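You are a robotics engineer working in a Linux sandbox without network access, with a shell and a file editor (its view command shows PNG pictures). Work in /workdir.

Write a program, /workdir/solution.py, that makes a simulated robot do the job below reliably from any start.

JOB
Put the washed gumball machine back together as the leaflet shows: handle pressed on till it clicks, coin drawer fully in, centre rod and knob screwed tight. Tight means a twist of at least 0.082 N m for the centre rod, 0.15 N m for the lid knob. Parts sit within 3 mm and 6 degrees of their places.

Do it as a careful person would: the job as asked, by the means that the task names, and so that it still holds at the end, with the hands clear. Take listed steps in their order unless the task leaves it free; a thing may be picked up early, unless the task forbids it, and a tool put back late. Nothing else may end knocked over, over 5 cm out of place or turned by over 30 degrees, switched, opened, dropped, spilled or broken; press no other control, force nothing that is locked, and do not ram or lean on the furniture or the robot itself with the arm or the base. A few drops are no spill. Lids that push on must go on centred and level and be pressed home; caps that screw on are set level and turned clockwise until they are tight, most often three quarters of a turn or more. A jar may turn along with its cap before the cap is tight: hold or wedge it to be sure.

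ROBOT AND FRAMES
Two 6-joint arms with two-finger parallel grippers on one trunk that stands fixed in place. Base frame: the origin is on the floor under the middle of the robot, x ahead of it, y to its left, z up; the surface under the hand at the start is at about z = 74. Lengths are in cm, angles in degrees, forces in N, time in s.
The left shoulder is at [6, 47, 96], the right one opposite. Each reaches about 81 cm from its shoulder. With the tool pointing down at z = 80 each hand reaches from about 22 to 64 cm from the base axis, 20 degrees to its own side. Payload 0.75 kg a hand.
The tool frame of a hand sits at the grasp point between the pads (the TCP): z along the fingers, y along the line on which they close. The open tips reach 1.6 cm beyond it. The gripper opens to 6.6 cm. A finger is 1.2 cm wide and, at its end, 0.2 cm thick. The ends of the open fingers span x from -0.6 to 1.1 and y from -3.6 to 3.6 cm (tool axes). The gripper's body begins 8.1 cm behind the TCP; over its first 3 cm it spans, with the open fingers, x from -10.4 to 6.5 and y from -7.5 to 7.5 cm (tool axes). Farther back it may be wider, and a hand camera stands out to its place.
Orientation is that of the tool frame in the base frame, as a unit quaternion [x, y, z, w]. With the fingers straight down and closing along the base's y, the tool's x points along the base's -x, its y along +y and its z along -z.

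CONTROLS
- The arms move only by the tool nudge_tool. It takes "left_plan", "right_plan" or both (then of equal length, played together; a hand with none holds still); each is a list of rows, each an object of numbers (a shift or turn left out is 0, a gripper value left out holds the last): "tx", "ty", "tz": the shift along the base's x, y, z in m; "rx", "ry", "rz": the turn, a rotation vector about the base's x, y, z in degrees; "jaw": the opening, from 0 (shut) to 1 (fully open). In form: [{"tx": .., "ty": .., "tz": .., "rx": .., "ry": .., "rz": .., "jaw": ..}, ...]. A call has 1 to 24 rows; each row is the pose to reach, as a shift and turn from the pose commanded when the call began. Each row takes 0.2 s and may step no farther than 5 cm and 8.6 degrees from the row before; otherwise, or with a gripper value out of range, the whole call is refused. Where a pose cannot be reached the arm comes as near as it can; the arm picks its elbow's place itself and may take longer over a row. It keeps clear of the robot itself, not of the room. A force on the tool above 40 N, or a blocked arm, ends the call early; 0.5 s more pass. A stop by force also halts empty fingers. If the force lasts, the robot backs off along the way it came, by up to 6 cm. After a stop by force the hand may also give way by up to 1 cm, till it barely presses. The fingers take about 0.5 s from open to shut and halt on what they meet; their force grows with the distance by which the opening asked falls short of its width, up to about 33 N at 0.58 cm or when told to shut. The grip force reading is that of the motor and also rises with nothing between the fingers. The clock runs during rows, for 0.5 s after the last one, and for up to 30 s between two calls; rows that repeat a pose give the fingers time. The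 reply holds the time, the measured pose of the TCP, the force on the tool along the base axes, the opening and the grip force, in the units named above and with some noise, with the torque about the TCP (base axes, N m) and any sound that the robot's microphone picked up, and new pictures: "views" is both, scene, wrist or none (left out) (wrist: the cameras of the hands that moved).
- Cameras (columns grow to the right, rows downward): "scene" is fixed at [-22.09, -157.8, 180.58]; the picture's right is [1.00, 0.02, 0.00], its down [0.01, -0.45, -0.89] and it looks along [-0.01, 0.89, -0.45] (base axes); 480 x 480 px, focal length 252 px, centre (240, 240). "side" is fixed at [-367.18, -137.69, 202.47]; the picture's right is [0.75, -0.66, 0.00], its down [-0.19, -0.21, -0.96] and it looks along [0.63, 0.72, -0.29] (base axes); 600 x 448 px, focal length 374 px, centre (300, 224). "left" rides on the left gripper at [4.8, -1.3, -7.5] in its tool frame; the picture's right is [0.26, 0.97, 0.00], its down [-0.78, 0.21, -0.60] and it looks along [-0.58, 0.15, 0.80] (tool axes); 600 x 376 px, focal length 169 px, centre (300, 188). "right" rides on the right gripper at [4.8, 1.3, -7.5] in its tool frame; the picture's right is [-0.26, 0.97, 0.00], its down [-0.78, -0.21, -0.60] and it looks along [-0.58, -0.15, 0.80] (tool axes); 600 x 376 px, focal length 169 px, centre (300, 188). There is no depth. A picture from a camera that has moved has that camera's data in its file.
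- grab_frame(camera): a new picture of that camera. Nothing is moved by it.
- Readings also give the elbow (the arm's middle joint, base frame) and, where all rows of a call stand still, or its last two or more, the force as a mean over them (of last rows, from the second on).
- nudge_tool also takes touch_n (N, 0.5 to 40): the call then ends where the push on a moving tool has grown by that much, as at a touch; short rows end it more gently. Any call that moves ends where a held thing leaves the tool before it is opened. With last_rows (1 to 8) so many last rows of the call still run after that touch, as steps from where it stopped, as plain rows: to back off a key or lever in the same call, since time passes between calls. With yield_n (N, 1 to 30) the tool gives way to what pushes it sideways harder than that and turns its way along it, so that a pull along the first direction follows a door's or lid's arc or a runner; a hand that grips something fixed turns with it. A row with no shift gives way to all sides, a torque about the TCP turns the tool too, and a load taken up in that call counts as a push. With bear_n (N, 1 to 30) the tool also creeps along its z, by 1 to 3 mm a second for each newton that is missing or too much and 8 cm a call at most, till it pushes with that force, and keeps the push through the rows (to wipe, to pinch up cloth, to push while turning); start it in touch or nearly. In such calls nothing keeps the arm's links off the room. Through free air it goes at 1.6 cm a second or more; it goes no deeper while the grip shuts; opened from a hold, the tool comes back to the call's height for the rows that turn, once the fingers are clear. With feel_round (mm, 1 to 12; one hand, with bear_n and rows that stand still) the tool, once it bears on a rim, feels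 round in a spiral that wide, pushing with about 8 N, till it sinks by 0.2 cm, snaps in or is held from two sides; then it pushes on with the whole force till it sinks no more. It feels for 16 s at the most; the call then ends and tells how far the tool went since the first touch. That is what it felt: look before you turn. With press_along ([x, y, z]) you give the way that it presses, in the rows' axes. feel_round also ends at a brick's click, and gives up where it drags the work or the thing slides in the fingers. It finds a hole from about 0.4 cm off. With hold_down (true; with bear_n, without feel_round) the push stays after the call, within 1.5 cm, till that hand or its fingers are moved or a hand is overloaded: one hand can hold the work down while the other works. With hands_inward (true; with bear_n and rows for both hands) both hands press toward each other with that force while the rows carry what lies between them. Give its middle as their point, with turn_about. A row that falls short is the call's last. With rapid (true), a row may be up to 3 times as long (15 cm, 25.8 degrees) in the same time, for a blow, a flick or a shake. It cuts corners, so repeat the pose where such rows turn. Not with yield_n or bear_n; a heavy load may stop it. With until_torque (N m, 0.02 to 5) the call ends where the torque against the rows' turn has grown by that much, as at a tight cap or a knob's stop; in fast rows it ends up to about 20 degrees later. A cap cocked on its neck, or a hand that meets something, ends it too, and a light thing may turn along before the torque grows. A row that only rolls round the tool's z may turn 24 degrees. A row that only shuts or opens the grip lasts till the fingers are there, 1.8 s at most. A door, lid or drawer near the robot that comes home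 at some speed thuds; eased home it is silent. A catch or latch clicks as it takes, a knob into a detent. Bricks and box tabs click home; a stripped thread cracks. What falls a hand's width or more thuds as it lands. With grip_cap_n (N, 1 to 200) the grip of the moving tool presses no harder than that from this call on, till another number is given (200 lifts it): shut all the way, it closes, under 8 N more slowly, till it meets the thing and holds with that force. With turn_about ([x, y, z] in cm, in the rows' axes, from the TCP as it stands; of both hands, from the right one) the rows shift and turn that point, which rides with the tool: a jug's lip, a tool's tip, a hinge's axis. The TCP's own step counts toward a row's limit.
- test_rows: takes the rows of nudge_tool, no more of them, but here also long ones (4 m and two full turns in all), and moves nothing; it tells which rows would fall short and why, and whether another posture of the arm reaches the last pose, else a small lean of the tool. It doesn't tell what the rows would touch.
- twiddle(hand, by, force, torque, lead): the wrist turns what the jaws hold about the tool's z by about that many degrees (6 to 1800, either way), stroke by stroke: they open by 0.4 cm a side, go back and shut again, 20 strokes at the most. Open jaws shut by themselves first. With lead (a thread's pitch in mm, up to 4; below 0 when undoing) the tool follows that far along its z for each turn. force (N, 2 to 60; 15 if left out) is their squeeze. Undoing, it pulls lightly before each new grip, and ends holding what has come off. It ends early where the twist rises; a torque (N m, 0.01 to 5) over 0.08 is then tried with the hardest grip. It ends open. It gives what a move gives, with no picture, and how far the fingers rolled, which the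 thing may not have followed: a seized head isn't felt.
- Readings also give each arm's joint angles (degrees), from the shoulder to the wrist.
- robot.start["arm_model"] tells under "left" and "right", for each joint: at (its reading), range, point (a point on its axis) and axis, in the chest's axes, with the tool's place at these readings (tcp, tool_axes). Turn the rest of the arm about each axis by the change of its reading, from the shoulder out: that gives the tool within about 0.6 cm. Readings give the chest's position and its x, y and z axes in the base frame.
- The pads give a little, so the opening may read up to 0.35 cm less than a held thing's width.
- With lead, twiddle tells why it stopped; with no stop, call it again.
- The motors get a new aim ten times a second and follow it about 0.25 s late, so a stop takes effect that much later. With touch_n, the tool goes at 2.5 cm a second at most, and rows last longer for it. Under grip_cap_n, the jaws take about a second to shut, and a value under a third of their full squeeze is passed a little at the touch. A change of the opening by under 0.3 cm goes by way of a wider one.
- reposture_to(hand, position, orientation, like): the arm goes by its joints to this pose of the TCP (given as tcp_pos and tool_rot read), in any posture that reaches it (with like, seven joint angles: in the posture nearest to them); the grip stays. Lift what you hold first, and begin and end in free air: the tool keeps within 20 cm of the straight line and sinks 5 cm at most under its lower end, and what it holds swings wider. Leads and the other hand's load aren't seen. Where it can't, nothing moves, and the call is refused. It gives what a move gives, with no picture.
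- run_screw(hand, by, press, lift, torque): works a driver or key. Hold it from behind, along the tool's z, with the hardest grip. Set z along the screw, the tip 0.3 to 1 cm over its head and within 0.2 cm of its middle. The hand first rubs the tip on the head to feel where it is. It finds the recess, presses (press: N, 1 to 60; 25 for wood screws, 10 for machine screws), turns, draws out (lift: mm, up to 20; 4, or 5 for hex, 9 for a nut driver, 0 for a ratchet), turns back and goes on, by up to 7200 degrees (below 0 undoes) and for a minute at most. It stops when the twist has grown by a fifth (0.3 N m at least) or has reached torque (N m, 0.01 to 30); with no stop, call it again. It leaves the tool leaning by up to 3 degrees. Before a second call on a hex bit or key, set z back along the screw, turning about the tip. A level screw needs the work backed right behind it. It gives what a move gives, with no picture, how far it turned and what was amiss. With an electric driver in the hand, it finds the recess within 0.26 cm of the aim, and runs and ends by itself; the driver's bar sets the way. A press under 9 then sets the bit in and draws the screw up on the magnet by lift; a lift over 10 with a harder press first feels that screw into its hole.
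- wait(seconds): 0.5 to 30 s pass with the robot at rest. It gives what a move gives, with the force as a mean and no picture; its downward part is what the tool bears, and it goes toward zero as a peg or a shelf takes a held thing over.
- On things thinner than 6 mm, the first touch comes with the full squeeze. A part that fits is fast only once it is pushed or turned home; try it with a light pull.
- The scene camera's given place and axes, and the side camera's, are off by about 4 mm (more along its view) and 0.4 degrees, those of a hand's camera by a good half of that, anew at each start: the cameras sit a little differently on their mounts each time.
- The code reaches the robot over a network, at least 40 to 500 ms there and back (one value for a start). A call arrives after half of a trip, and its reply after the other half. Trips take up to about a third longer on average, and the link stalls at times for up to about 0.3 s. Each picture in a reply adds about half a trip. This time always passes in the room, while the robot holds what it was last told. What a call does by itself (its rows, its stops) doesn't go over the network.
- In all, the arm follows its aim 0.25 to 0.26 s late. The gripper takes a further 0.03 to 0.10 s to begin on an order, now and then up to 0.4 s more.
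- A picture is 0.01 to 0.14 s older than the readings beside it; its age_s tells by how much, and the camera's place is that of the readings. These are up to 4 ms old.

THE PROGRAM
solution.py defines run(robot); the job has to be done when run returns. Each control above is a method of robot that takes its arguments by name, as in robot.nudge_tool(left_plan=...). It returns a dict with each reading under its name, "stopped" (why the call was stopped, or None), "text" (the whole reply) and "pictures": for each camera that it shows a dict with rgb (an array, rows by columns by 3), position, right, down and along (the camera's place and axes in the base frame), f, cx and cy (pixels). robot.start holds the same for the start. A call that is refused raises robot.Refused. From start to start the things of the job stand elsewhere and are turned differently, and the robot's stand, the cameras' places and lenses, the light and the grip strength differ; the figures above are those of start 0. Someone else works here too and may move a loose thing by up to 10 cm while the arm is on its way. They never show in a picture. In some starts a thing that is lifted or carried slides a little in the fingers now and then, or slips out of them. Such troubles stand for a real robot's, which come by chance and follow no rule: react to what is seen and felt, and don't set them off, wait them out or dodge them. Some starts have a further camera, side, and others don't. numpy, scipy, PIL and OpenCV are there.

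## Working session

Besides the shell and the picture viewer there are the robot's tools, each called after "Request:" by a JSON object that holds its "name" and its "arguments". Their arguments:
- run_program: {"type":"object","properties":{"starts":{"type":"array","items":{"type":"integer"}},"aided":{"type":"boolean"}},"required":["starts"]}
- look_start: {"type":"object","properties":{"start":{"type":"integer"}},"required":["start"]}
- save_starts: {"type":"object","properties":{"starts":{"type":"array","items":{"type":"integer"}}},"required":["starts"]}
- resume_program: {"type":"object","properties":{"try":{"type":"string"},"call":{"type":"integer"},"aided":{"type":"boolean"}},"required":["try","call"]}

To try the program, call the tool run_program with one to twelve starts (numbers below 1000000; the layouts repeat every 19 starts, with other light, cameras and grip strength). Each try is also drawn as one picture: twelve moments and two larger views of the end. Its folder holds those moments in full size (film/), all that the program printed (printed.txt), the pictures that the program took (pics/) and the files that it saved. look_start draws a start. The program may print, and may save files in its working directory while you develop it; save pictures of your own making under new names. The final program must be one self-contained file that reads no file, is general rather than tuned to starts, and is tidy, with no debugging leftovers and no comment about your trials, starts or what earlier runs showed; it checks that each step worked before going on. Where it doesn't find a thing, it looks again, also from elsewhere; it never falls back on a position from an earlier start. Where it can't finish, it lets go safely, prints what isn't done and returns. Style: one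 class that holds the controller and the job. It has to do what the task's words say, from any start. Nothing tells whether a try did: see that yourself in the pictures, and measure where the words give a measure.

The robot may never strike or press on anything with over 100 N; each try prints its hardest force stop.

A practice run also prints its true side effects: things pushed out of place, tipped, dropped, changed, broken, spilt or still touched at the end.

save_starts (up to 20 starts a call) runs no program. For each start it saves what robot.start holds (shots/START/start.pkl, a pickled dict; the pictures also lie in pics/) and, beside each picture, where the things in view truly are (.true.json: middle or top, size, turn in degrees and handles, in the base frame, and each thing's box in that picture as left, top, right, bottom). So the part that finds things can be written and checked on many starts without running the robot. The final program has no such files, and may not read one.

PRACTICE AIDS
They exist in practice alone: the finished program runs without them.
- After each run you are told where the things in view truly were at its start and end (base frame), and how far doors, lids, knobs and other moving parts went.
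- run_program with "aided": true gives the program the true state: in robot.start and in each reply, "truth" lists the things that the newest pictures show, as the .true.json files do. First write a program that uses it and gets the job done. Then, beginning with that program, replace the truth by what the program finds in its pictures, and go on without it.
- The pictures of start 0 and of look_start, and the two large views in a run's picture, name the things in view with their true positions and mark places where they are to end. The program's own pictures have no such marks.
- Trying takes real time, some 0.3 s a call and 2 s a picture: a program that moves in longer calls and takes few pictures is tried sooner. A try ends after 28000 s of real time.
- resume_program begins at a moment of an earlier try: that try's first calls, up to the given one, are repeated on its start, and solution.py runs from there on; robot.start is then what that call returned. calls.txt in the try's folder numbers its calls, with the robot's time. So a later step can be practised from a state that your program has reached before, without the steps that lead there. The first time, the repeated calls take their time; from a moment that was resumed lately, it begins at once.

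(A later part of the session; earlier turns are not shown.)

```bash
cd /workdir; cat src/k_finding.py src/j_fitting.py; ls runs | grep 049
```

```text
    # ------------------------------------------------------------ finding the parts

    def coverage(self, places):
        return sum((clearness(view, self.camera(view), places) for view in self.views), np.zeros(len(places)))

    def overlook(self, arm, places):
        """Takes a picture from above, from where it adds most to what was seen of these places on the table."""
        self.park(self.other(arm))
        x, y, z, azimuth, roll, lean = self.random.uniform((20, -55, 20, 0, 0, 0), (68, 55, 34, 360, 360, 40), (6000, 6)).T
        tools = shift(x, y, TABLE + z) @ spin(Z, azimuth) @ spin(Y, 180 + lean) @ spin(Z, roll)
        q = postures(arm.side, tools)[0]
        tools, q = tools[leeway(q) > 6], q[leeway(q) > 6]
        gain = clearness(arm.lens, tools @ self.mount(arm), places) @ np.exp(-1.2 * self.coverage(places))
        cost = 0.25 * self.effort(arm, q) - 4 * np.log(gain + 1e-3)
        cost[self.clearance(arm, q, self.balls(arm, 0), self.obstacles())[1].min(1) < 4] = np.inf
        self.travel(arm, q[cost.argmin()], 0)
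        self.views.append(self.picture(arm))

    def from_above(self, view, height=0.0, without=None):
        """Maps of a picture's tints at a height above the table, and of their weight, which is zero where known parts show."""
        camera = self.camera(view)
        if not hasattr(view, 'tints'):
            view.tints = tints(view, camera)
        cells = CELLS + Z * (height + self.estimate[36] - TABLE)
        uv = pixels(view, carry(inverse(camera), cells))
        covered = np.zeros_like(view.mask)
        for name in self.lying() + self.fitted * (without != 'body'):
            if name not in (without, 'globe', 'ring', *self.lost):
                covered |= silhouette(view, PARTS[name].model, inverse(camera) @ self.where(name))
        weight = clearness(view, camera, cells) ** 2 * np.isfinite(view.tints[0, 0, 0])
        return np.nan_to_num(look_up(view.tints, uv)), weight * (look_up(covered, uv, cv2.INTER_NEAREST) == 0)

    def likely_places(self, name, within):
        """The places in a map at which the pictures look most like the part, with their likeness."""
        kind, match, other, seen = LOOKS[name], 0, 0, 0.03
        for view in self.views:
            tint, weight = self.from_above(view, kind.height, name)
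            match += weight * np.exp(-0.5 * norm((tint - kind.tint) / kind.tolerance) ** 4)
            other += weight * (norm(tint / (0.6, 0.12, 0.12)) > 1)
            seen += weight
        match, other = match / seen, np.maximum((3 if PARTS[name].reach < 4 else 1) * match, other) / seen
        likeness = disc_mean(match, kind.radius, kind.hole) - disc_mean(other, PARTS[name].reach + 3, PARTS[name].reach + 0.8)
        if name == 'rod':
            likeness = bar_mean(match, 10)
        peaks = within & (likeness > 0.02) & (likeness >= cv2.dilate(likeness, round_kernel(6)))
        best = np.argsort(-likeness[peaks])[:4]
        return list(zip(CELLS[peaks][best], likeness[peaks][best]))

    def examine(self, name, place, lies):
        """Fits the part near a place in the clearest pictures, in these lies and turned every way. Gives the best and its fits."""
        part, place = PARTS[name], np.r_[place[:2], TABLE]
        doubt = 1 if is_tumbled(lies[-1]) else 0.3 if name == 'rod' else 1.2 if name in ('body', 'globe', 'plate') else 0.7
        self.new_spot(name, pose(place), (doubt, doubt, 9), np.eye(4))
        near = place + np.outer([1, -1, 0, 0], X * part.reach) / 2 + np.outer([0, 0, 1, -1], Y * part.reach) / 2 + Z
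        clear = np.array([clearness(view, self.camera(view), near).mean() for view in self.views])
        options = [SimpleNamespace(lie=lie, period=360 if is_tumbled(lie) else part.period or 1, angle=a, fits=[], evidence=0)
                   for lie in lies for a in np.arange(0, 360 if is_tumbled(lie) else part.period or 1, 30)]
        for view in [self.views[k] for k in np.argsort(-clear)[:3] if clear[k] > 0.25 * clear.max()]:
            (seen,), (unsure,) = self.foresee(self.arms[view.side], view.read[None], name)
            unsure, blockers = unsure + seen_from(seen, READING_NOISE), self.blockers(view, name, seen)
            for option in options:
                turned, odd = spin(Z, option.angle) @ option.lie, is_tumbled(option.lie)
                found = fit(view, self.model_of(name), seen @ turned, seen_from(turned, unsure + odd * WOBBLE[name]), blockers)
                if found.worth > -0.5:
                    option.angle += heading(inverse(seen) @ found.seen @ inverse(turned)) / (len(option.fits) + 1)
                    option.evidence += found.evidence - 0.04 * odd * found.weight
                    option.fits.append((view, found))
            ranked, options = sorted(options, key=lambda option: -option.evidence), []
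            for option in ranked:
                if len(options) < 3 + 2 * len(lies) and all(
                        o.lie is not option.lie or abs(wrap(option.angle - o.angle, o.period)) > 12 for o in options):
                    options.append(option)
        best = options[0]
        best.worth = np.average([0] + [f.worth for _, f in best.fits], weights=[8] + [f.weight for _, f in best.fits])
        best.place = pose(place) @ spin(Z, best.angle) @ best.lie
        alone = name == 'rod' or all(o.evidence < 0.87 * best.evidence for o in options[1:])
        best.sure = best.worth > (0.45 if alone else 0.6 if len(lies) > 1 else 1)
        return best

    def identify(self, name, within):
        """Looks for a part in the pictures at hand and gives it a spot if it is there. Tells whether that is beyond doubt."""
        old, results, lies = self.spots.get(name), [], PARTS[name].lies[:None if name in self.touched else 1]
        for other in self.lying():
            if other not in (name, *self.lost):
                within = within & ~around(self.middle(other), 0.6 * (PARTS[other].reach + PARTS[name].reach))
        places = self.likely_places(name, within)
        if old and within[around(self.middle(name), 1)].any() and all(norm(place - self.middle(name)) > 1.5 for place, _ in places):
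            places.append((self.middle(name), 0.1))
        places = [(*found, lies[name == 'rod':]) for found in places]
        if name == 'rod' and 'rest' in self.spots:
            places.insert(0, (self.middle('rest'), 0.3, lies[:1]))
        for place, likeness, possible in places:
            bonus = 0.5 * min(likeness, 0.5)
            if possible and all(result.score < 0.8 + bonus for result in results):
                results.append(self.examine(name, place, possible))
                results[-1].score = results[-1].worth + bonus
        best = max(results, key=lambda result: result.score, default=None)
        if best is None or best.worth < 0.33:
            self.spots.pop(name, None)
            if old:
                self.spots[name] = old
            return False
        self.new_spot(name, best.place, (2, 2, 12), best.lie)
        self.lost.discard(name)
        self.turn_evidence.pop(name, None)
        if PARTS[name].period == 360 and not is_tumbled(best.lie):
            self.turn_evidence[name] = np.array([12., 0, 0, 0])
        for view, found in best.fits:
            if convincing(found):
                self.record(view, name, found)
        return best.sure

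    def survey(self):
        """Looks over the table and finds the parts; doubtful ones count as lost, to be looked for more closely."""
        for arm in self.arms.values():
            half = (np.abs(CELLS[..., 0] - 50) < 30) & (np.abs(CELLS[..., 1] + 28 * SIDES[arm.side]) < 34)
            for _ in range(6):
                self.overlook(arm, CELLS[::8, ::8][half[::8, ::8]])
        self.lost = {name for name in LOOKS if not self.identify(name, WORK_AREA)}

    def look_closely(self, name):
        """Tells from near views, taken from several sides, how a part lies that may have tumbled."""
        place, views = self.middle(name), []
        arm = min(self.arms.values(), key=lambda arm: norm(shoulder(arm.side) - place) + 99 * bool(arm.held))
        self.park(self.other(arm))
        for _ in range(4):
            seen_sides = sum((unit((self.camera(view)[:3, 3] - place) * (1, 1, 0)) for view in views), 0.5 * Z)
            if self.look_at(arm, place + Z, -seen_sides if name != 'rod' else Z - seen_sides / 2, 5 if name == 'globe' else 2):
                views.append(self.picture(arm))
        self.views = views or self.views
        self.identify(name, around(place, 3))
        if name == 'rod' and self.tumbled(name):
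            self.find_ends()
        if name == 'knob':
            self.find_hole(arm)

    def find_ends(self):
        """The lying rod's long edges fit as well if it is shifted along itself or turned end for end; its ends decide."""
        model, flip, places, lead = PARTS['rod'].model, shift(z=6.775) @ spin(X, 180) @ shift(z=-6.775), [], 0
        for view in self.views:
            def evidence(seen):
                return judged(view, model, seen, NO_FACES).evidence

            (seen,), (doubt,) = self.foresee(self.arms[view.side], view.read[None], 'rod')
            doubt += self.wobble('rod')
            seen = max(fit(view, model, seen, doubt).seen @ shift(z=np.arange(-4, 4, 0.1)), key=evidence)
            for seen in (fit(view, model, seen, doubt).seen, fit(view, model, seen @ flip, seen_from(flip, doubt)).seen @ flip):
                lead += evidence(seen @ flip) - evidence(seen)
                places.append(self.camera(view) @ seen)
        middles = carry(np.array(places), 7 * Z)
        place = places[norm(middles[:, None] - middles).sum(1).argmin()]
        self.new_spot('rod', place @ flip if lead > 0 else place, (0.3, 0.3, 2))

    def find_hole(self, arm):
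        """The knob's outline hardly tells its ends apart; the dark hole in its underside does."""
        flip, lead, axis = shift(z=0.9) @ spin(Y, 180) @ shift(z=-0.9), 0, self.where('knob')[:3, 2]
        for side in (3, -3) if abs(axis[2]) < 0.5 else ():
            if self.look_at(arm, self.middle('knob') + Z, side * axis):
                self.views.append(self.picture(arm))
        for view, (sign, turned) in product(self.views, ((1, flip), (-1, np.eye(4)))):
            (seen,), (doubt,) = self.foresee(self.arms[view.side], view.read[None], 'knob')
            seen = fit(view, PARTS['knob'].model, seen @ turned, seen_from(turned, doubt + self.wobble('knob'))).seen
            facing, uv = unit(seen[:3, 3]) @ seen[:3, 2], pixels(view, carry(seen, np.array([arc(0.12, 0), arc(0.75, 0)])))
            if facing > 0.3 and not look_up(view.mask, uv, cv2.INTER_NEAREST).any():
                middle, rim = look_up(view.image, uv).mean(-1) + 5
                lead += sign * facing * np.clip(np.log(np.percentile(rim, 20) / middle.mean()) - 0.2, -0.3, 0.4)
        if lead > 0:
            self.new_spot('knob', self.where('knob') @ flip, (0.3, 0.3, 6), nearest_lie('knob', self.where('knob') @ flip))

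    def find(self, name):
        """Looks for a lost part: first near its last place, then ever more widely."""
        last = next((self.middle(known) for known in (name, 'rest')[:1 + (name == 'rod')] if known in self.spots), None)
        allowed = WORK_AREA & (sum(around(place, 5) for other, place in self.absences if other == name) < 2)
        if name in self.touched:
            allowed &= CELLS[..., 0] < self.backdrop[0, 3] + 1
        carried = name == self.under_way and name in self.homes
        if carried and norm(last - self.middle('body')) < SWEEP + 4 and allowed[around(last, 1)].any() and self.find_in_machine(name):
            return
        for radius in (8, 14, 14, 14, 24, 24, 24, 24) * (last is not None) + (200,) * 10:
            if name not in self.lost and radius > 14:
                break
            area = WORK_AREA & (last is None or around(last, radius))
            places = CELLS[area][::1 + area.sum() // 300]
            least_seen = places[(self.coverage(places) + 0.01 * norm(places - places.mean(0))).argmin()]
            self.overlook(self.arms['left' if least_seen[1] > 0 else 'right'], places)
            if self.identify(name, allowed & (last is None or around(last, radius + 6))):
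                break
        if name in self.lost and not (carried and self.find_in_machine(name)):
            self.absences = []
            raise RuntimeError('the %s is nowhere to be seen' % PARTS[name].title)
        if name in self.touched and len(PARTS[name].lies) > 1 and not self.in_machine(name):
            self.look_closely(name)
        if name == 'rest' and 'rod' in self.lying():
            self.lost.add('rod')

    def map_table(self):
        """Works out where things may be put down, and blocks off the other things that stand on the table."""
        bare, strange, seen = 0, 0, 0.003
        for view in self.views:
            tint, weight = self.from_above(view)
            bare += weight * looks_bare(tint)
            strange += weight * (norm(tint / (1.3, 0.5, 0.75)) > 1)
            seen += weight
        profile = bare[:, 90:-90].sum(1) / seen[:, 90:-90].sum(1)
        edge = np.convolve(profile, np.repeat([1, -1], 8), 'same')[:60].argmax()
        zones = [np.any([around(self.where(name)[:3, 3], PARTS[name].reach + extra) for name in self.spots], 0) for extra in (1.5, 4)]
        free = cv2.morphologyEx(((bare > 0.5 * seen) | zones[0]).astype(np.uint8), cv2.MORPH_CLOSE, round_kernel(6))
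        things = ((strange > 0.6 * seen) & ~zones[1]).astype(np.uint8)
        free[:edge + 1] = things[:edge + 3] = 0
        self.table_room = CELL * cv2.distanceTransform(free, cv2.DIST_L2, 5)
        self.backdrop, self.unknown = shift(max(self.where(name)[0, 3] for name in self.spots) + 9, 0, TABLE) @ spin(Y, 25), []
        things = cv2.morphologyEx(things, cv2.MORPH_OPEN, round_kernel(3))
        for height, cells in ((4, things), (10.5, cv2.erode(things, round_kernel(8)))):
            for i, j in product(range(0, cells.shape[0], 24), range(0, cells.shape[1], 24)):
                tile = CELLS[i:i + 24, j:j + 24][cells[i:i + 24, j:j + 24] > 0]
                if len(tile) > 8:
                    self.unknown.append(solid(*np.transpose([tile.min(0), tile.max(0)])[:2], (TABLE, TABLE + height)))

    def watch(self, view, but):
        """Notes the parts that are no longer at their places, where the picture shows bare table."""
        camera, tint = self.camera(view), None
        for name in set(self.lying()) - self.lost - {but, 'rod'}:
            kind, place = LOOKS[name], self.where(name)
            points = carry(place, arc(max(0.6 * kind.radius, kind.hole + 0.7), kind.height, pieces=16))
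            if not self.in_machine(name) and norm((place - camera)[:3, 3]) < 36 and (clearness(view, camera, points) > 0.25).mean() > 0.8:
                tint = tints(view, camera) if tint is None else tint
                if looks_bare(look_up(tint, pixels(view, carry(inverse(camera), points)))).mean() > 0.6 and self.measure(view, name) is None:
< truncated lines 229-303 >
...ives that offset."""
        arm, door, first = job.arm, job.door, job.door.stages[0]
        for attempt in range(count):
            a, b = 0.55 * attempt ** 0.55 * np.array([np.cos(2.4 * attempt), np.sin(2.4 * attempt)])
            aside = door.play * (a * np.roll(door.way, 1) + b * np.roll(door.way, 2))
            for step in door.stages[:-1]:
                self.settle(arm, self.aimed(job, gate + step.out, aside + step.aside, step.tilt), carry(arm.hold, door.nose),
                            step.within, job.body[:3, :3], free=step is first)
            yield aside
            self.slide(arm, self.aimed(job, gate + first.out + 0.3, aside + first.aside, first.tilt), pace=0.5, free=False)
        raise RuntimeError('the %s does not go in' % PARTS[job.name].title)

    def enter(self, job, gate):
        """Tries a gate with short, light pushes till the part goes in."""
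        last = job.door.stages[-1]
        for tried, aside in enumerate(self.attempts(job, gate)):
            self.slide(job.arm, self.aimed(job, gate + last.out, aside + last.aside, last.tilt), pace=0.2, free=False)
            for stirred in (False, True):
                if stirred:
                    self.stir(job, gate + last.out, last.aside, last.tilt)
                self.review(job)
                if max(self.offset(job, point) @ job.door.way for point in arc(job.door.rim, 0)) < gate + last.out + last.within + 0.025 * tried:
                    return

    def stir(self, job, out, aside, tilt):
        """Moves the part round in a small spiral while it bears on the machine, so that it drops in."""
        arm, door, angles = job.arm, job.door, np.linspace(0, 4 * np.pi, 17)[1:, None]
        spiral = np.sin(angles / 4) * (np.cos(angles) * np.roll(door.way, 1) + np.sin(angles) * np.roll(door.way, 2))
        tools = np.array([self.aimed(job, out, aside + np.minimum(2.5 * door.play, 0.3) * way, tilt + twist * door.way)
                          for way, twist in zip(spiral, door.wiggle * np.sin(angles / 2))])
        self.follow(arm, posture_near(arm.side, tools, self.angles(arm)), free=False)

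    def push_home(self, job):
        """Slides the part along its way till it stops in its seat."""
        out = self.offset(job) @ job.door.way
        for stop in [s for s in (6, 4, 2, 0.6) if s < out - 0.6] + [-0.3, -0.6, -1]:
            self.slide(job.arm, self.aimed(job, stop), pace=0.4, free=False)
            self.review(job, (0.25, 0.25, 2))
            if stop < 0 and self.offset(job) @ job.door.way < 0.15 - 0.1 * stop:
                return
        if self.offset(job) @ job.door.way > 0.6:
            raise RuntimeError('the %s sticks on its way in' % PARTS[job.name].title)

    def press_on(self, job):
        """Presses the handle on till it clicks, while the other hand holds the body."""
        arm, helper, clicks = job.arm, self.other(job.arm), self.clicks
        brace = self.plan_brace(helper, self.where('body'), self.angles(arm))
        if not np.isfinite(brace.cost):
            raise RuntimeError('the other hand cannot hold the body')
        self.take('body', brace)
        helper.held = None
        self.review(job, (0.3, 0.3, 3))
        for aside in self.attempts(job, job.door.gates[0]):
            self.slide(arm, self.aimed(job, 0.3, aside), pace=0.2, free=False)
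            for force in (5, 9, 14):
                if self.clicks == clicks:
                    self.slide(arm, self.aimed(job, 0, aside), pace=0.3, free=False, force=-force * job.body[:3, :3] @ job.door.way)
            self.handle_clicked = self.clicks > clicks
            if self.handle_clicked:
                break
            self.follow(arm, self.angles(arm)[None], free=False)
            self.review(job, (0.3, 0.3, 3))
        self.let_go(arm, job.door.spare)
        self.let_go(helper, 2)
        self.park(helper)

    # ------------------------------------------------------------ screwing

    def bear_down(self, arm, force):
        self.follow(arm, self.angles(arm)[None], free=False, force=-force * Z)

    def stroke(self, arm):
        """Turns the gripped part as far as the wrist goes. Tells whether it ran freely."""
        return self.roll(arm, 160 - SIDES[arm.side] * arm.read[5], 8.3, until_torque=0.09)

    def unwind(self, arm):
        self.roll(arm, -60 * int((SIDES[arm.side] * arm.read[5] + 165) / 60))

    def turn_on(self, job):
        """Turns a part that stands on its thread. Tells whether it has caught, so that it resists a light pull."""
        arm = job.arm
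        self.bear_down(arm, 4)
        self.stroke(arm)
        self.bear_down(arm, 0)
        before = self.tool(arm)
        self.slide(arm, shift(z=0.6) @ before, pace=0.3, free=False)
        if (self.tool(arm) - before)[2, 3] < 0.34:
            return True
        self.unwind(arm)
        self.face(job)
        return False

    def start_thread(self, job):
        start = THREADS[job.name].start
        for aside in self.attempts(job, start, 8):
            self.slide(job.arm, self.aimed(job, start - 0.3, aside), pace=0.2, free=False)
            if self.turn_on(job):
                return

    def face(self, job):
        """Takes the turn of the seat from the hand, which has rolled."""
        job.turn = spin(Z, heading(inverse(self.where('body')) @ self.tool(job.arm) @ job.arm.hold))
        self.review(job, (0.3, 0.3, 4))

    def regrip(self, job, out):
        """Opens the fingers, turns the hand back and takes the part again, which stands this far out of its seat."""
        arm, name, hold = job.arm, job.name, job.arm.hold
        self.bear_down(arm, 0)
        arm.held = None
        self.grip(arm, arm.gap + 1.3)
        self.unwind(arm)
        self.face(job)
        found = self.fit_in_machine(arm.view, name, job.body @ shift(z=out) @ job.seat, spread(0.1, 0.1, 0.15, 0.3, 0.3, 3))
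        middle = carry(found.place if found.worth > 0.4 else job.body @ job.seat, Z * job.grasp.tool[2, 3])
        arm.hold = inverse(job.grasp.tool) @ spin(Z, heading(job.grasp.tool @ hold))
        goal = self.aimed(job, max(out - 0.15, 0.25))
        goal[:2, 3] += middle[:2] - carry(goal, CENTRED * (1, 1, 0))[:2]
        self.settle(arm, goal, CENTRED, (0.07, 0.07, 0.12), tries=4)
        self.grip(arm, 0)
        if not -0.3 < arm.gap - job.grasp.width < 0.3:
            self.lose(name, 'is not on its thread')
        arm.held = name

    def screw(self, job):
        """Screws the part down stroke by stroke, till it stands a slow twist that is greater than the one asked for."""
        arm, thread, stops = job.arm, THREADS[job.name], 0
        for strokes in range(1, 25):
            self.regrip(job, max(0.5 - 0.085 * strokes, 0))
            self.bear_down(arm, 3)
            if stops == thread.stops:
                if not self.roll(arm, 25, 1, until_torque=thread.proof):
                    return
                stops -= 1
            elif self.stroke(arm):
                stops = 0
            else:
                self.roll(arm, min(thread.brisk_turn, 168 - SIDES[arm.side] * arm.read[5]))
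                stops += 1
        raise RuntimeError('the %s does not get tight' % PARTS[job.name].title)

    # ------------------------------------------------------------ one part after the other

    def locate_in_machine(self, view, name, body, twist):
        """Fits a part at its seat, allowing for its lying askew, part of the way out or turned by about twist."""
        door, seat = ENTRIES[name], PARTS[name].seat
        guesses = [pose(door.way * out) @ seat for out in (0, 0.6, 1.2, door.clear)]
        guesses += [spin(Z, angle) @ shift(z=rise + pivot) @ seat @ spin(Y, tilt) @ shift(z=-pivot) @ spin(Z, -angle)
                    for rise, tilt, pivot in PERCHES.get(name, ()) for angle in range(0, 360, 90 if tilt < 8 else 45)]
        if name in ('ring', 'globe', 'lid'):  # slid aside, with that side up on the edge of its seat
            guesses += [spin(Z, angle) @ shift(aside, 0, 0.3) @ seat @ spin(Y, -3.5) @ spin(Z, -angle)
                        for aside in (0.5, 1.1) for angle in range(0, 360, 45)]
        fits = [self.fit_in_machine(view, name, body @ guess, spread(0.12, 0.12, 0.12, 1.5, 1.5, twist)) for guess in guesses]
        return max(fits, key=lambda found: found.evidence + 0.06 * found.weight * (found is fits[0]))

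    def inspect(self, arm, name, turned, twist=1.5, looks=range(3)):
        """Looks for a part in the machine, from where the hand is (look 0) and from elsewhere. If it is there, that becomes
        its spot. Gives the step from its seat to it, or None; turned is the turn of that seat in the body."""
        seat, best = turned @ PARTS[name].seat, None
        for look in looks:
            if look:
                body = self.where('body')
                self.look_at(arm, carry(body @ seat, Z), body[:3, :3] @ ENTRIES[name].way * (name in SIDE_PARTS))
            self.update_machine(name)
            body = self.sight(arm, 'body', (0.3, 0.3, 3), needed=False)
            self.update_machine()
            found = self.locate_in_machine(arm.view, name, body @ turned, twist)
            found.miss = step_between(body @ seat, found.place)
            if convincing(found) and found.worth > LEAST_WORTH.get(name, 0) and (best is None or found.worth > best.worth or is_home(name, found.miss)):
                best = found
                if is_home(name, best.miss):
                    break
        if best:
            self.spot_in_machine(name, moved(self.where('body') @ seat, best.miss))
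            return best.miss

    def find_in_machine(self, name):
        """Looks whether a lost part lies in the machine; if it has dropped right into its place, it counts as fitted."""
        arm = min(self.arms.values(), key=lambda arm: norm((shoulder(arm.side) - self.where('body')[:3, 3])[:2]) + 99 * bool(arm.held))
        spot = self.spots[name]
        self.spot_in_machine(name, self.where('body') @ PARTS[name].seat)
        self.lost.discard(name)
        self.park(self.other(arm))
        miss = self.inspect(arm, name, np.eye(4), 1.5 if name in SIDE_PARTS else 25, (1, 2))
        if miss is None:
            self.spots[name] = spot
            self.lost.add(name)
        elif is_home(name, miss) and name not in THREADS and (name != 'handle' or self.handle_clicked):
            self.count_in(name)
        return miss is not None

    def count_in(self, name):
        self.fitted.append(name)
        self.lost.discard(name)
        self.update_machine()

    def update_machine(self, *more):
        self.machine = sampled(join(PARTS['body'].shape, *[placed(PARTS[n].seat, PARTS[n].shape) for n in {*self.fitted, *more}]), 0.4)

    def look_at(self, arm, target, facing, margin=2.0):
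        """Takes the camera to a new place from which it sees the target, best from where that is facing.
        Tells whether there is such a place."""
        q, eyes = self.viewpoints(arm, target, [15, 19, 24], [30, 45, 60, 75], margin=margin)
        if len(q):
            sight, now = unit(eyes - target), unit(carry(self.tool(arm), arm.mount[:3, 3]) - target)
            cost = self.effort(arm, q) + 0.15 * norm(eyes - target) + 4 * (angle_between(sight, now) < 25) - 3 * sight @ facing
            self.travel(arm, q[cost.argmin()], OPEN)
        return len(q) > 0

    def install(self, name, following):
        """Takes a part from where it lies to its place in the machine, which is first placed to suit it and those following."""
        if name in self.fitted:
            return
        if name in (*SIDE_PARTS, 'wheel') and not self.in_machine(name):
            self.bring_body([name, *following])
        self.under_way = name
        job = self.screw_in(name) if name in THREADS else self.bring_in(name)
        if name == 'handle':
            self.press_on(job)
        else:
            if name not in THREADS:
                self.push_home(job)
            self.let_go(job.arm, job.door.spare, 6 if name == 'rod' else 4)
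        self.spot_in_machine(name, self.where('body') @ job.turn @ job.seat)
        miss = self.inspect(job.arm, name, job.turn)
        if miss is None:
            self.lose(name, 'is not in its place')
        if not is_home(name, miss):
            raise RuntimeError('the %s lies askew' % PARTS[name].title)
        self.count_in(name)

    def bring_in(self, name):
        """Takes a part, unless a hand still has it, through the narrow places on its way."""
        job = next((arm.job for arm in self.arms.values() if arm.held == name), None) or self.fetch(name)
        self.present(job)
        for gate in job.door.gates if name != 'handle' else ():
            self.enter(job, gate)
        return job

    def screw_in(self, name):
        """Starts a part on its thread and screws it tight."""
        start, there = THREADS[name].start, (inverse(self.where('body') @ PARTS[name].seat) @ self.where(name))[:3, 3]
        job = None if name in self.lying() and norm(there[:2]) < 0.4 and -0.3 < there[2] < start + 0.3 else self.bring_in(name)
        if job and job.grasp.lean:
            self.settle(job.arm, self.aimed(job, start + 0.2), job.arm.hold[:3, 3], (0.05, 0.05, 0.12))
            self.slide(job.arm, self.aimed(job, start - 0.3), pace=0.2, free=False)
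            self.review(job)
            if norm(self.offset(job) - Z * start) > 0.4:
                raise RuntimeError('the %s does not stand on its thread' % PARTS[name].title)
            self.spot_in_machine(name, self.where('body') @ job.turn @ shift(z=start) @ job.seat)
            self.let_go(job.arm, back=5)
            job = None
        standing, job = job is None, job or self.take_from_above(name)
        if not (standing and self.turn_on(job)):
            self.start_thread(job)
        self.screw(job)
        return job

    def take_from_above(self, name):
        """Grips a part that stands on its thread, with the wrist's axis in line with it."""
        upright, plans = GRASPS[name][GRASPS[name].final & (GRASPS[name].lean == 0)], []
        for arm in self.arms.values():
            tools = (self.where(name) @ upright.tool)[None]
            q, cost = (v[0] for v in self.stances(arm, name, tools, upright.opening, Z, ['body'] + self.fitted))
            cost += np.nan_to_num(SIDES[arm.side] * q[:, 0, 5] / 100 + stiffness_cost(q[:, 0]))
            plans.append(SimpleNamespace(arm=arm, grasp=upright[cost.argmin()], before=q[cost.argmin(), 1], cost=cost.min()))
        plan = min(plans, key=lambda plan: plan.cost)
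        if not np.isfinite(plan.cost):
            raise RuntimeError('the %s cannot be reached from above' % PARTS[name].title)
        self.take(name, plan)
        job = self.begin_job(name, plan)
        job.there = self.angles(job.arm)
        self.face(job)
        return job
049_start107
049_start108
049_start109
049_start110
049_start111
049_start112
049_start113
049_start114
049_start115
049_start116
049_start117
049_start125
```

```bash
cd /workdir; sed -n 1,80p src/j_fitting.py; grep -v -E "head pan|   fit |examine" runs/049_start109/printed.txt | head -60; sed -n 95,150p runs/049_start109/calls.txt
```

```text
    # ------------------------------------------------------------ putting parts in
    # A job holds the arm, the part's name, its entry (door) and seat, and the body's frame as that arm's camera sees it,
    # with the turn that suits the hand.

    def aimed(self, job, out, aside=0, tilt=(0, 0, 0)):
        """The tool's pose that has the held part this far out of its seat."""
        nose = carry(job.seat, job.door.nose)
        return job.body @ pose(nose + job.door.way * out + aside, turn(tilt)) @ pose(-nose) @ job.seat @ inverse(job.arm.hold)

    def offset(self, job, point=(0, 0, 0)):
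        """Where a point of the held part is from its place in the seat, in the body's axes."""
        return carry(inverse(job.body) @ self.tool(job.arm) @ job.arm.hold, point) - carry(job.seat, point)

    def fit_in_machine(self, view, name, place, doubt):
        """Fits a part that should have this pose on or in the machine."""
        camera = self.camera(view)
        found = fit(view, PARTS[name].model, inverse(camera) @ place, doubt, self.blockers(view, name, inverse(camera) @ place))
        found.place = camera @ found.seen
        return found

    def review(self, job, doubt=(0.15, 0.15, 1.2)):
        """Looks at the held part and the machine."""
        body, guide = self.sight(job.arm, 'body', doubt, needed=False), job.door.guide
        if guide != 'body':
            found = self.fit_in_machine(job.arm.view, guide, body @ PARTS[guide].seat, spread(0.08, 0.4))
            if found.worth > 0.4:
                body = found.place @ inverse(PARTS[guide].seat)
        job.body = body @ job.turn

    def suit_turn(self, job):
        """Chooses the turn of a round part's seat anew, since the part may hang otherwise in the fingers than was planned."""
        arm, turns = job.arm, job.turn @ symmetries(job.name)
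        q, cost = (v[:, 0] for v in self.seatings(arm, job.name, self.where('body'), turns, inverse(arm.hold), job.grasp.opening[None]))
        cost += np.nan_to_num(0.008 * norm(q[:, 2] - self.angles(arm)))
        cost[0] -= 1
        if np.isfinite(cost.min()):
            job.turn, job.there = turns[cost.argmin()], q[cost.argmin(), 2]

    def present(self, job):
        """Brings the held part up to its entry."""
        arm, door, first = job.arm, job.door, job.door.stages[0]
        if job.name not in (*SIDE_PARTS, *THREADS):
            self.suit_turn(job)
        job.body = self.where('body') @ job.turn
        self.travel(arm, posture_near(arm.side, self.aimed(job, door.clear + 2), job.there))
        self.review(job, None)
        last = max(door.gates, default=door.clear) + first.out + 0.4
        for out in [last + 2.5] * (door.clear > last + 3) + [last]:
            self.slide(arm, self.aimed(job, out, first.aside, first.tilt), pace=1)
            self.review(job, None)

    def attempts(self, job, gate, count=16):
        """Lines the part up before a gate, each time a little aside of the last, and gives that offset."""
        arm, door, first = job.arm, job.door, job.door.stages[0]
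        for attempt in range(count):
            a, b = 0.55 * attempt ** 0.55 * np.array([np.cos(2.4 * attempt), np.sin(2.4 * attempt)])
            aside = door.play * (a * np.roll(door.way, 1) + b * np.roll(door.way, 2))
            for step in door.stages[:-1]:
                self.settle(arm, self.aimed(job, gate + step.out, aside + step.aside, step.tilt), carry(arm.hold, door.nose),
                            step.within, job.body[:3, :3], free=step is first)
            yield aside
            self.slide(arm, self.aimed(job, gate + first.out + 0.3, aside + first.aside, first.tilt), pace=0.5, free=False)
        raise RuntimeError('the %s does not go in' % PARTS[job.name].title)

    def enter(self, job, gate):
        """Tries a gate with short, light pushes till the part goes in."""
        last = job.door.stages[-1]
        for tried, aside in enumerate(self.attempts(job, gate)):
            self.slide(job.arm, self.aimed(job, gate + last.out, aside + last.aside, last.tilt), pace=0.2, free=False)
            for stirred in (False, True):
                if stirred:
                    self.stir(job, gate + last.out, last.aside, last.tilt)
                self.review(job)
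                if max(self.offset(job, point) @ job.door.way for point in arc(job.door.rim, 0)) < gate + last.out + last.within + 0.025 * tried:
                    return

    def stir(self, job, out, aside, tilt):
        """Moves the part round in a small spiral while it bears on the machine, so that it drops in."""
        arm, door, angles = job.arm, job.door, np.linspace(0, 4 * np.pi, 17)[1:, None]
Setback: a short move lies out of reach.
Setback: a short move lies out of reach.
Setback: a short move lies out of reach.
Setback: a short move lies out of reach.
Setback: a short move lies out of reach.
Setback: a short move lies out of reach.
Setback: the left arm did not get where it was sent.
Setback: the left arm did not get where it was sent.
Not done: coin drawer, chute, coin plate, handle, dispensing wheel, baffle plate, centre rod, globe ring, globe, lid, lid knob
Setback: the left arm did not get where it was sent.
95 237.7 s nudge_tool
96 237.8 s grab_frame
97 240.6 s nudge_tool
98 240.7 s grab_frame
99 242.2 s nudge_tool
100 243.6 s nudge_tool
101 245.0 s nudge_tool
102 246.4 s nudge_tool
103 248.4 s nudge_tool
104 249.8 s nudge_tool
105 251.2 s nudge_tool
106 252.6 s nudge_tool
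107 254.0 s nudge_tool
108 255.4 s nudge_tool
109 256.8 s nudge_tool
110 262.0 s nudge_tool
111 262.1 s grab_frame
112 267.4 s nudge_tool
113 267.5 s grab_frame
114 270.3 s nudge_tool
115 271.7 s nudge_tool
116 273.1 s nudge_tool
117 274.5 s nudge_tool
118 276.0 s nudge_tool
119 278.0 s nudge_tool
120 279.4 s nudge_tool
121 280.8 s nudge_tool
122 282.2 s nudge_tool
123 283.6 s nudge_tool
124 285.0 s nudge_tool
125 286.4 s nudge_tool
126 291.4 s nudge_tool
127 291.5 s grab_frame
128 296.7 s nudge_tool
129 296.8 s grab_frame
130 301.3 s nudge_tool
131 301.4 s grab_frame
132 305.4 s nudge_tool
133 305.4 s grab_frame
134 306.9 s reposture_to
135 309.8 s nudge_tool
136 309.9 s grab_frame
137 311.3 s reposture_to
138 313.5 s nudge_tool
139 315.7 s nudge_tool
140 317.9 s nudge_tool
141 320.1 s nudge_tool
142 325.1 s nudge_tool
143 325.2 s grab_frame
144 326.8 s reposture_to
145 328.8 s nudge_tool
146 329.7 s reposture_to
147 331.2 s nudge_tool
148 332.1 s reposture_to
149 333.6 s nudge_tool
150 334.5 s reposture_to
```

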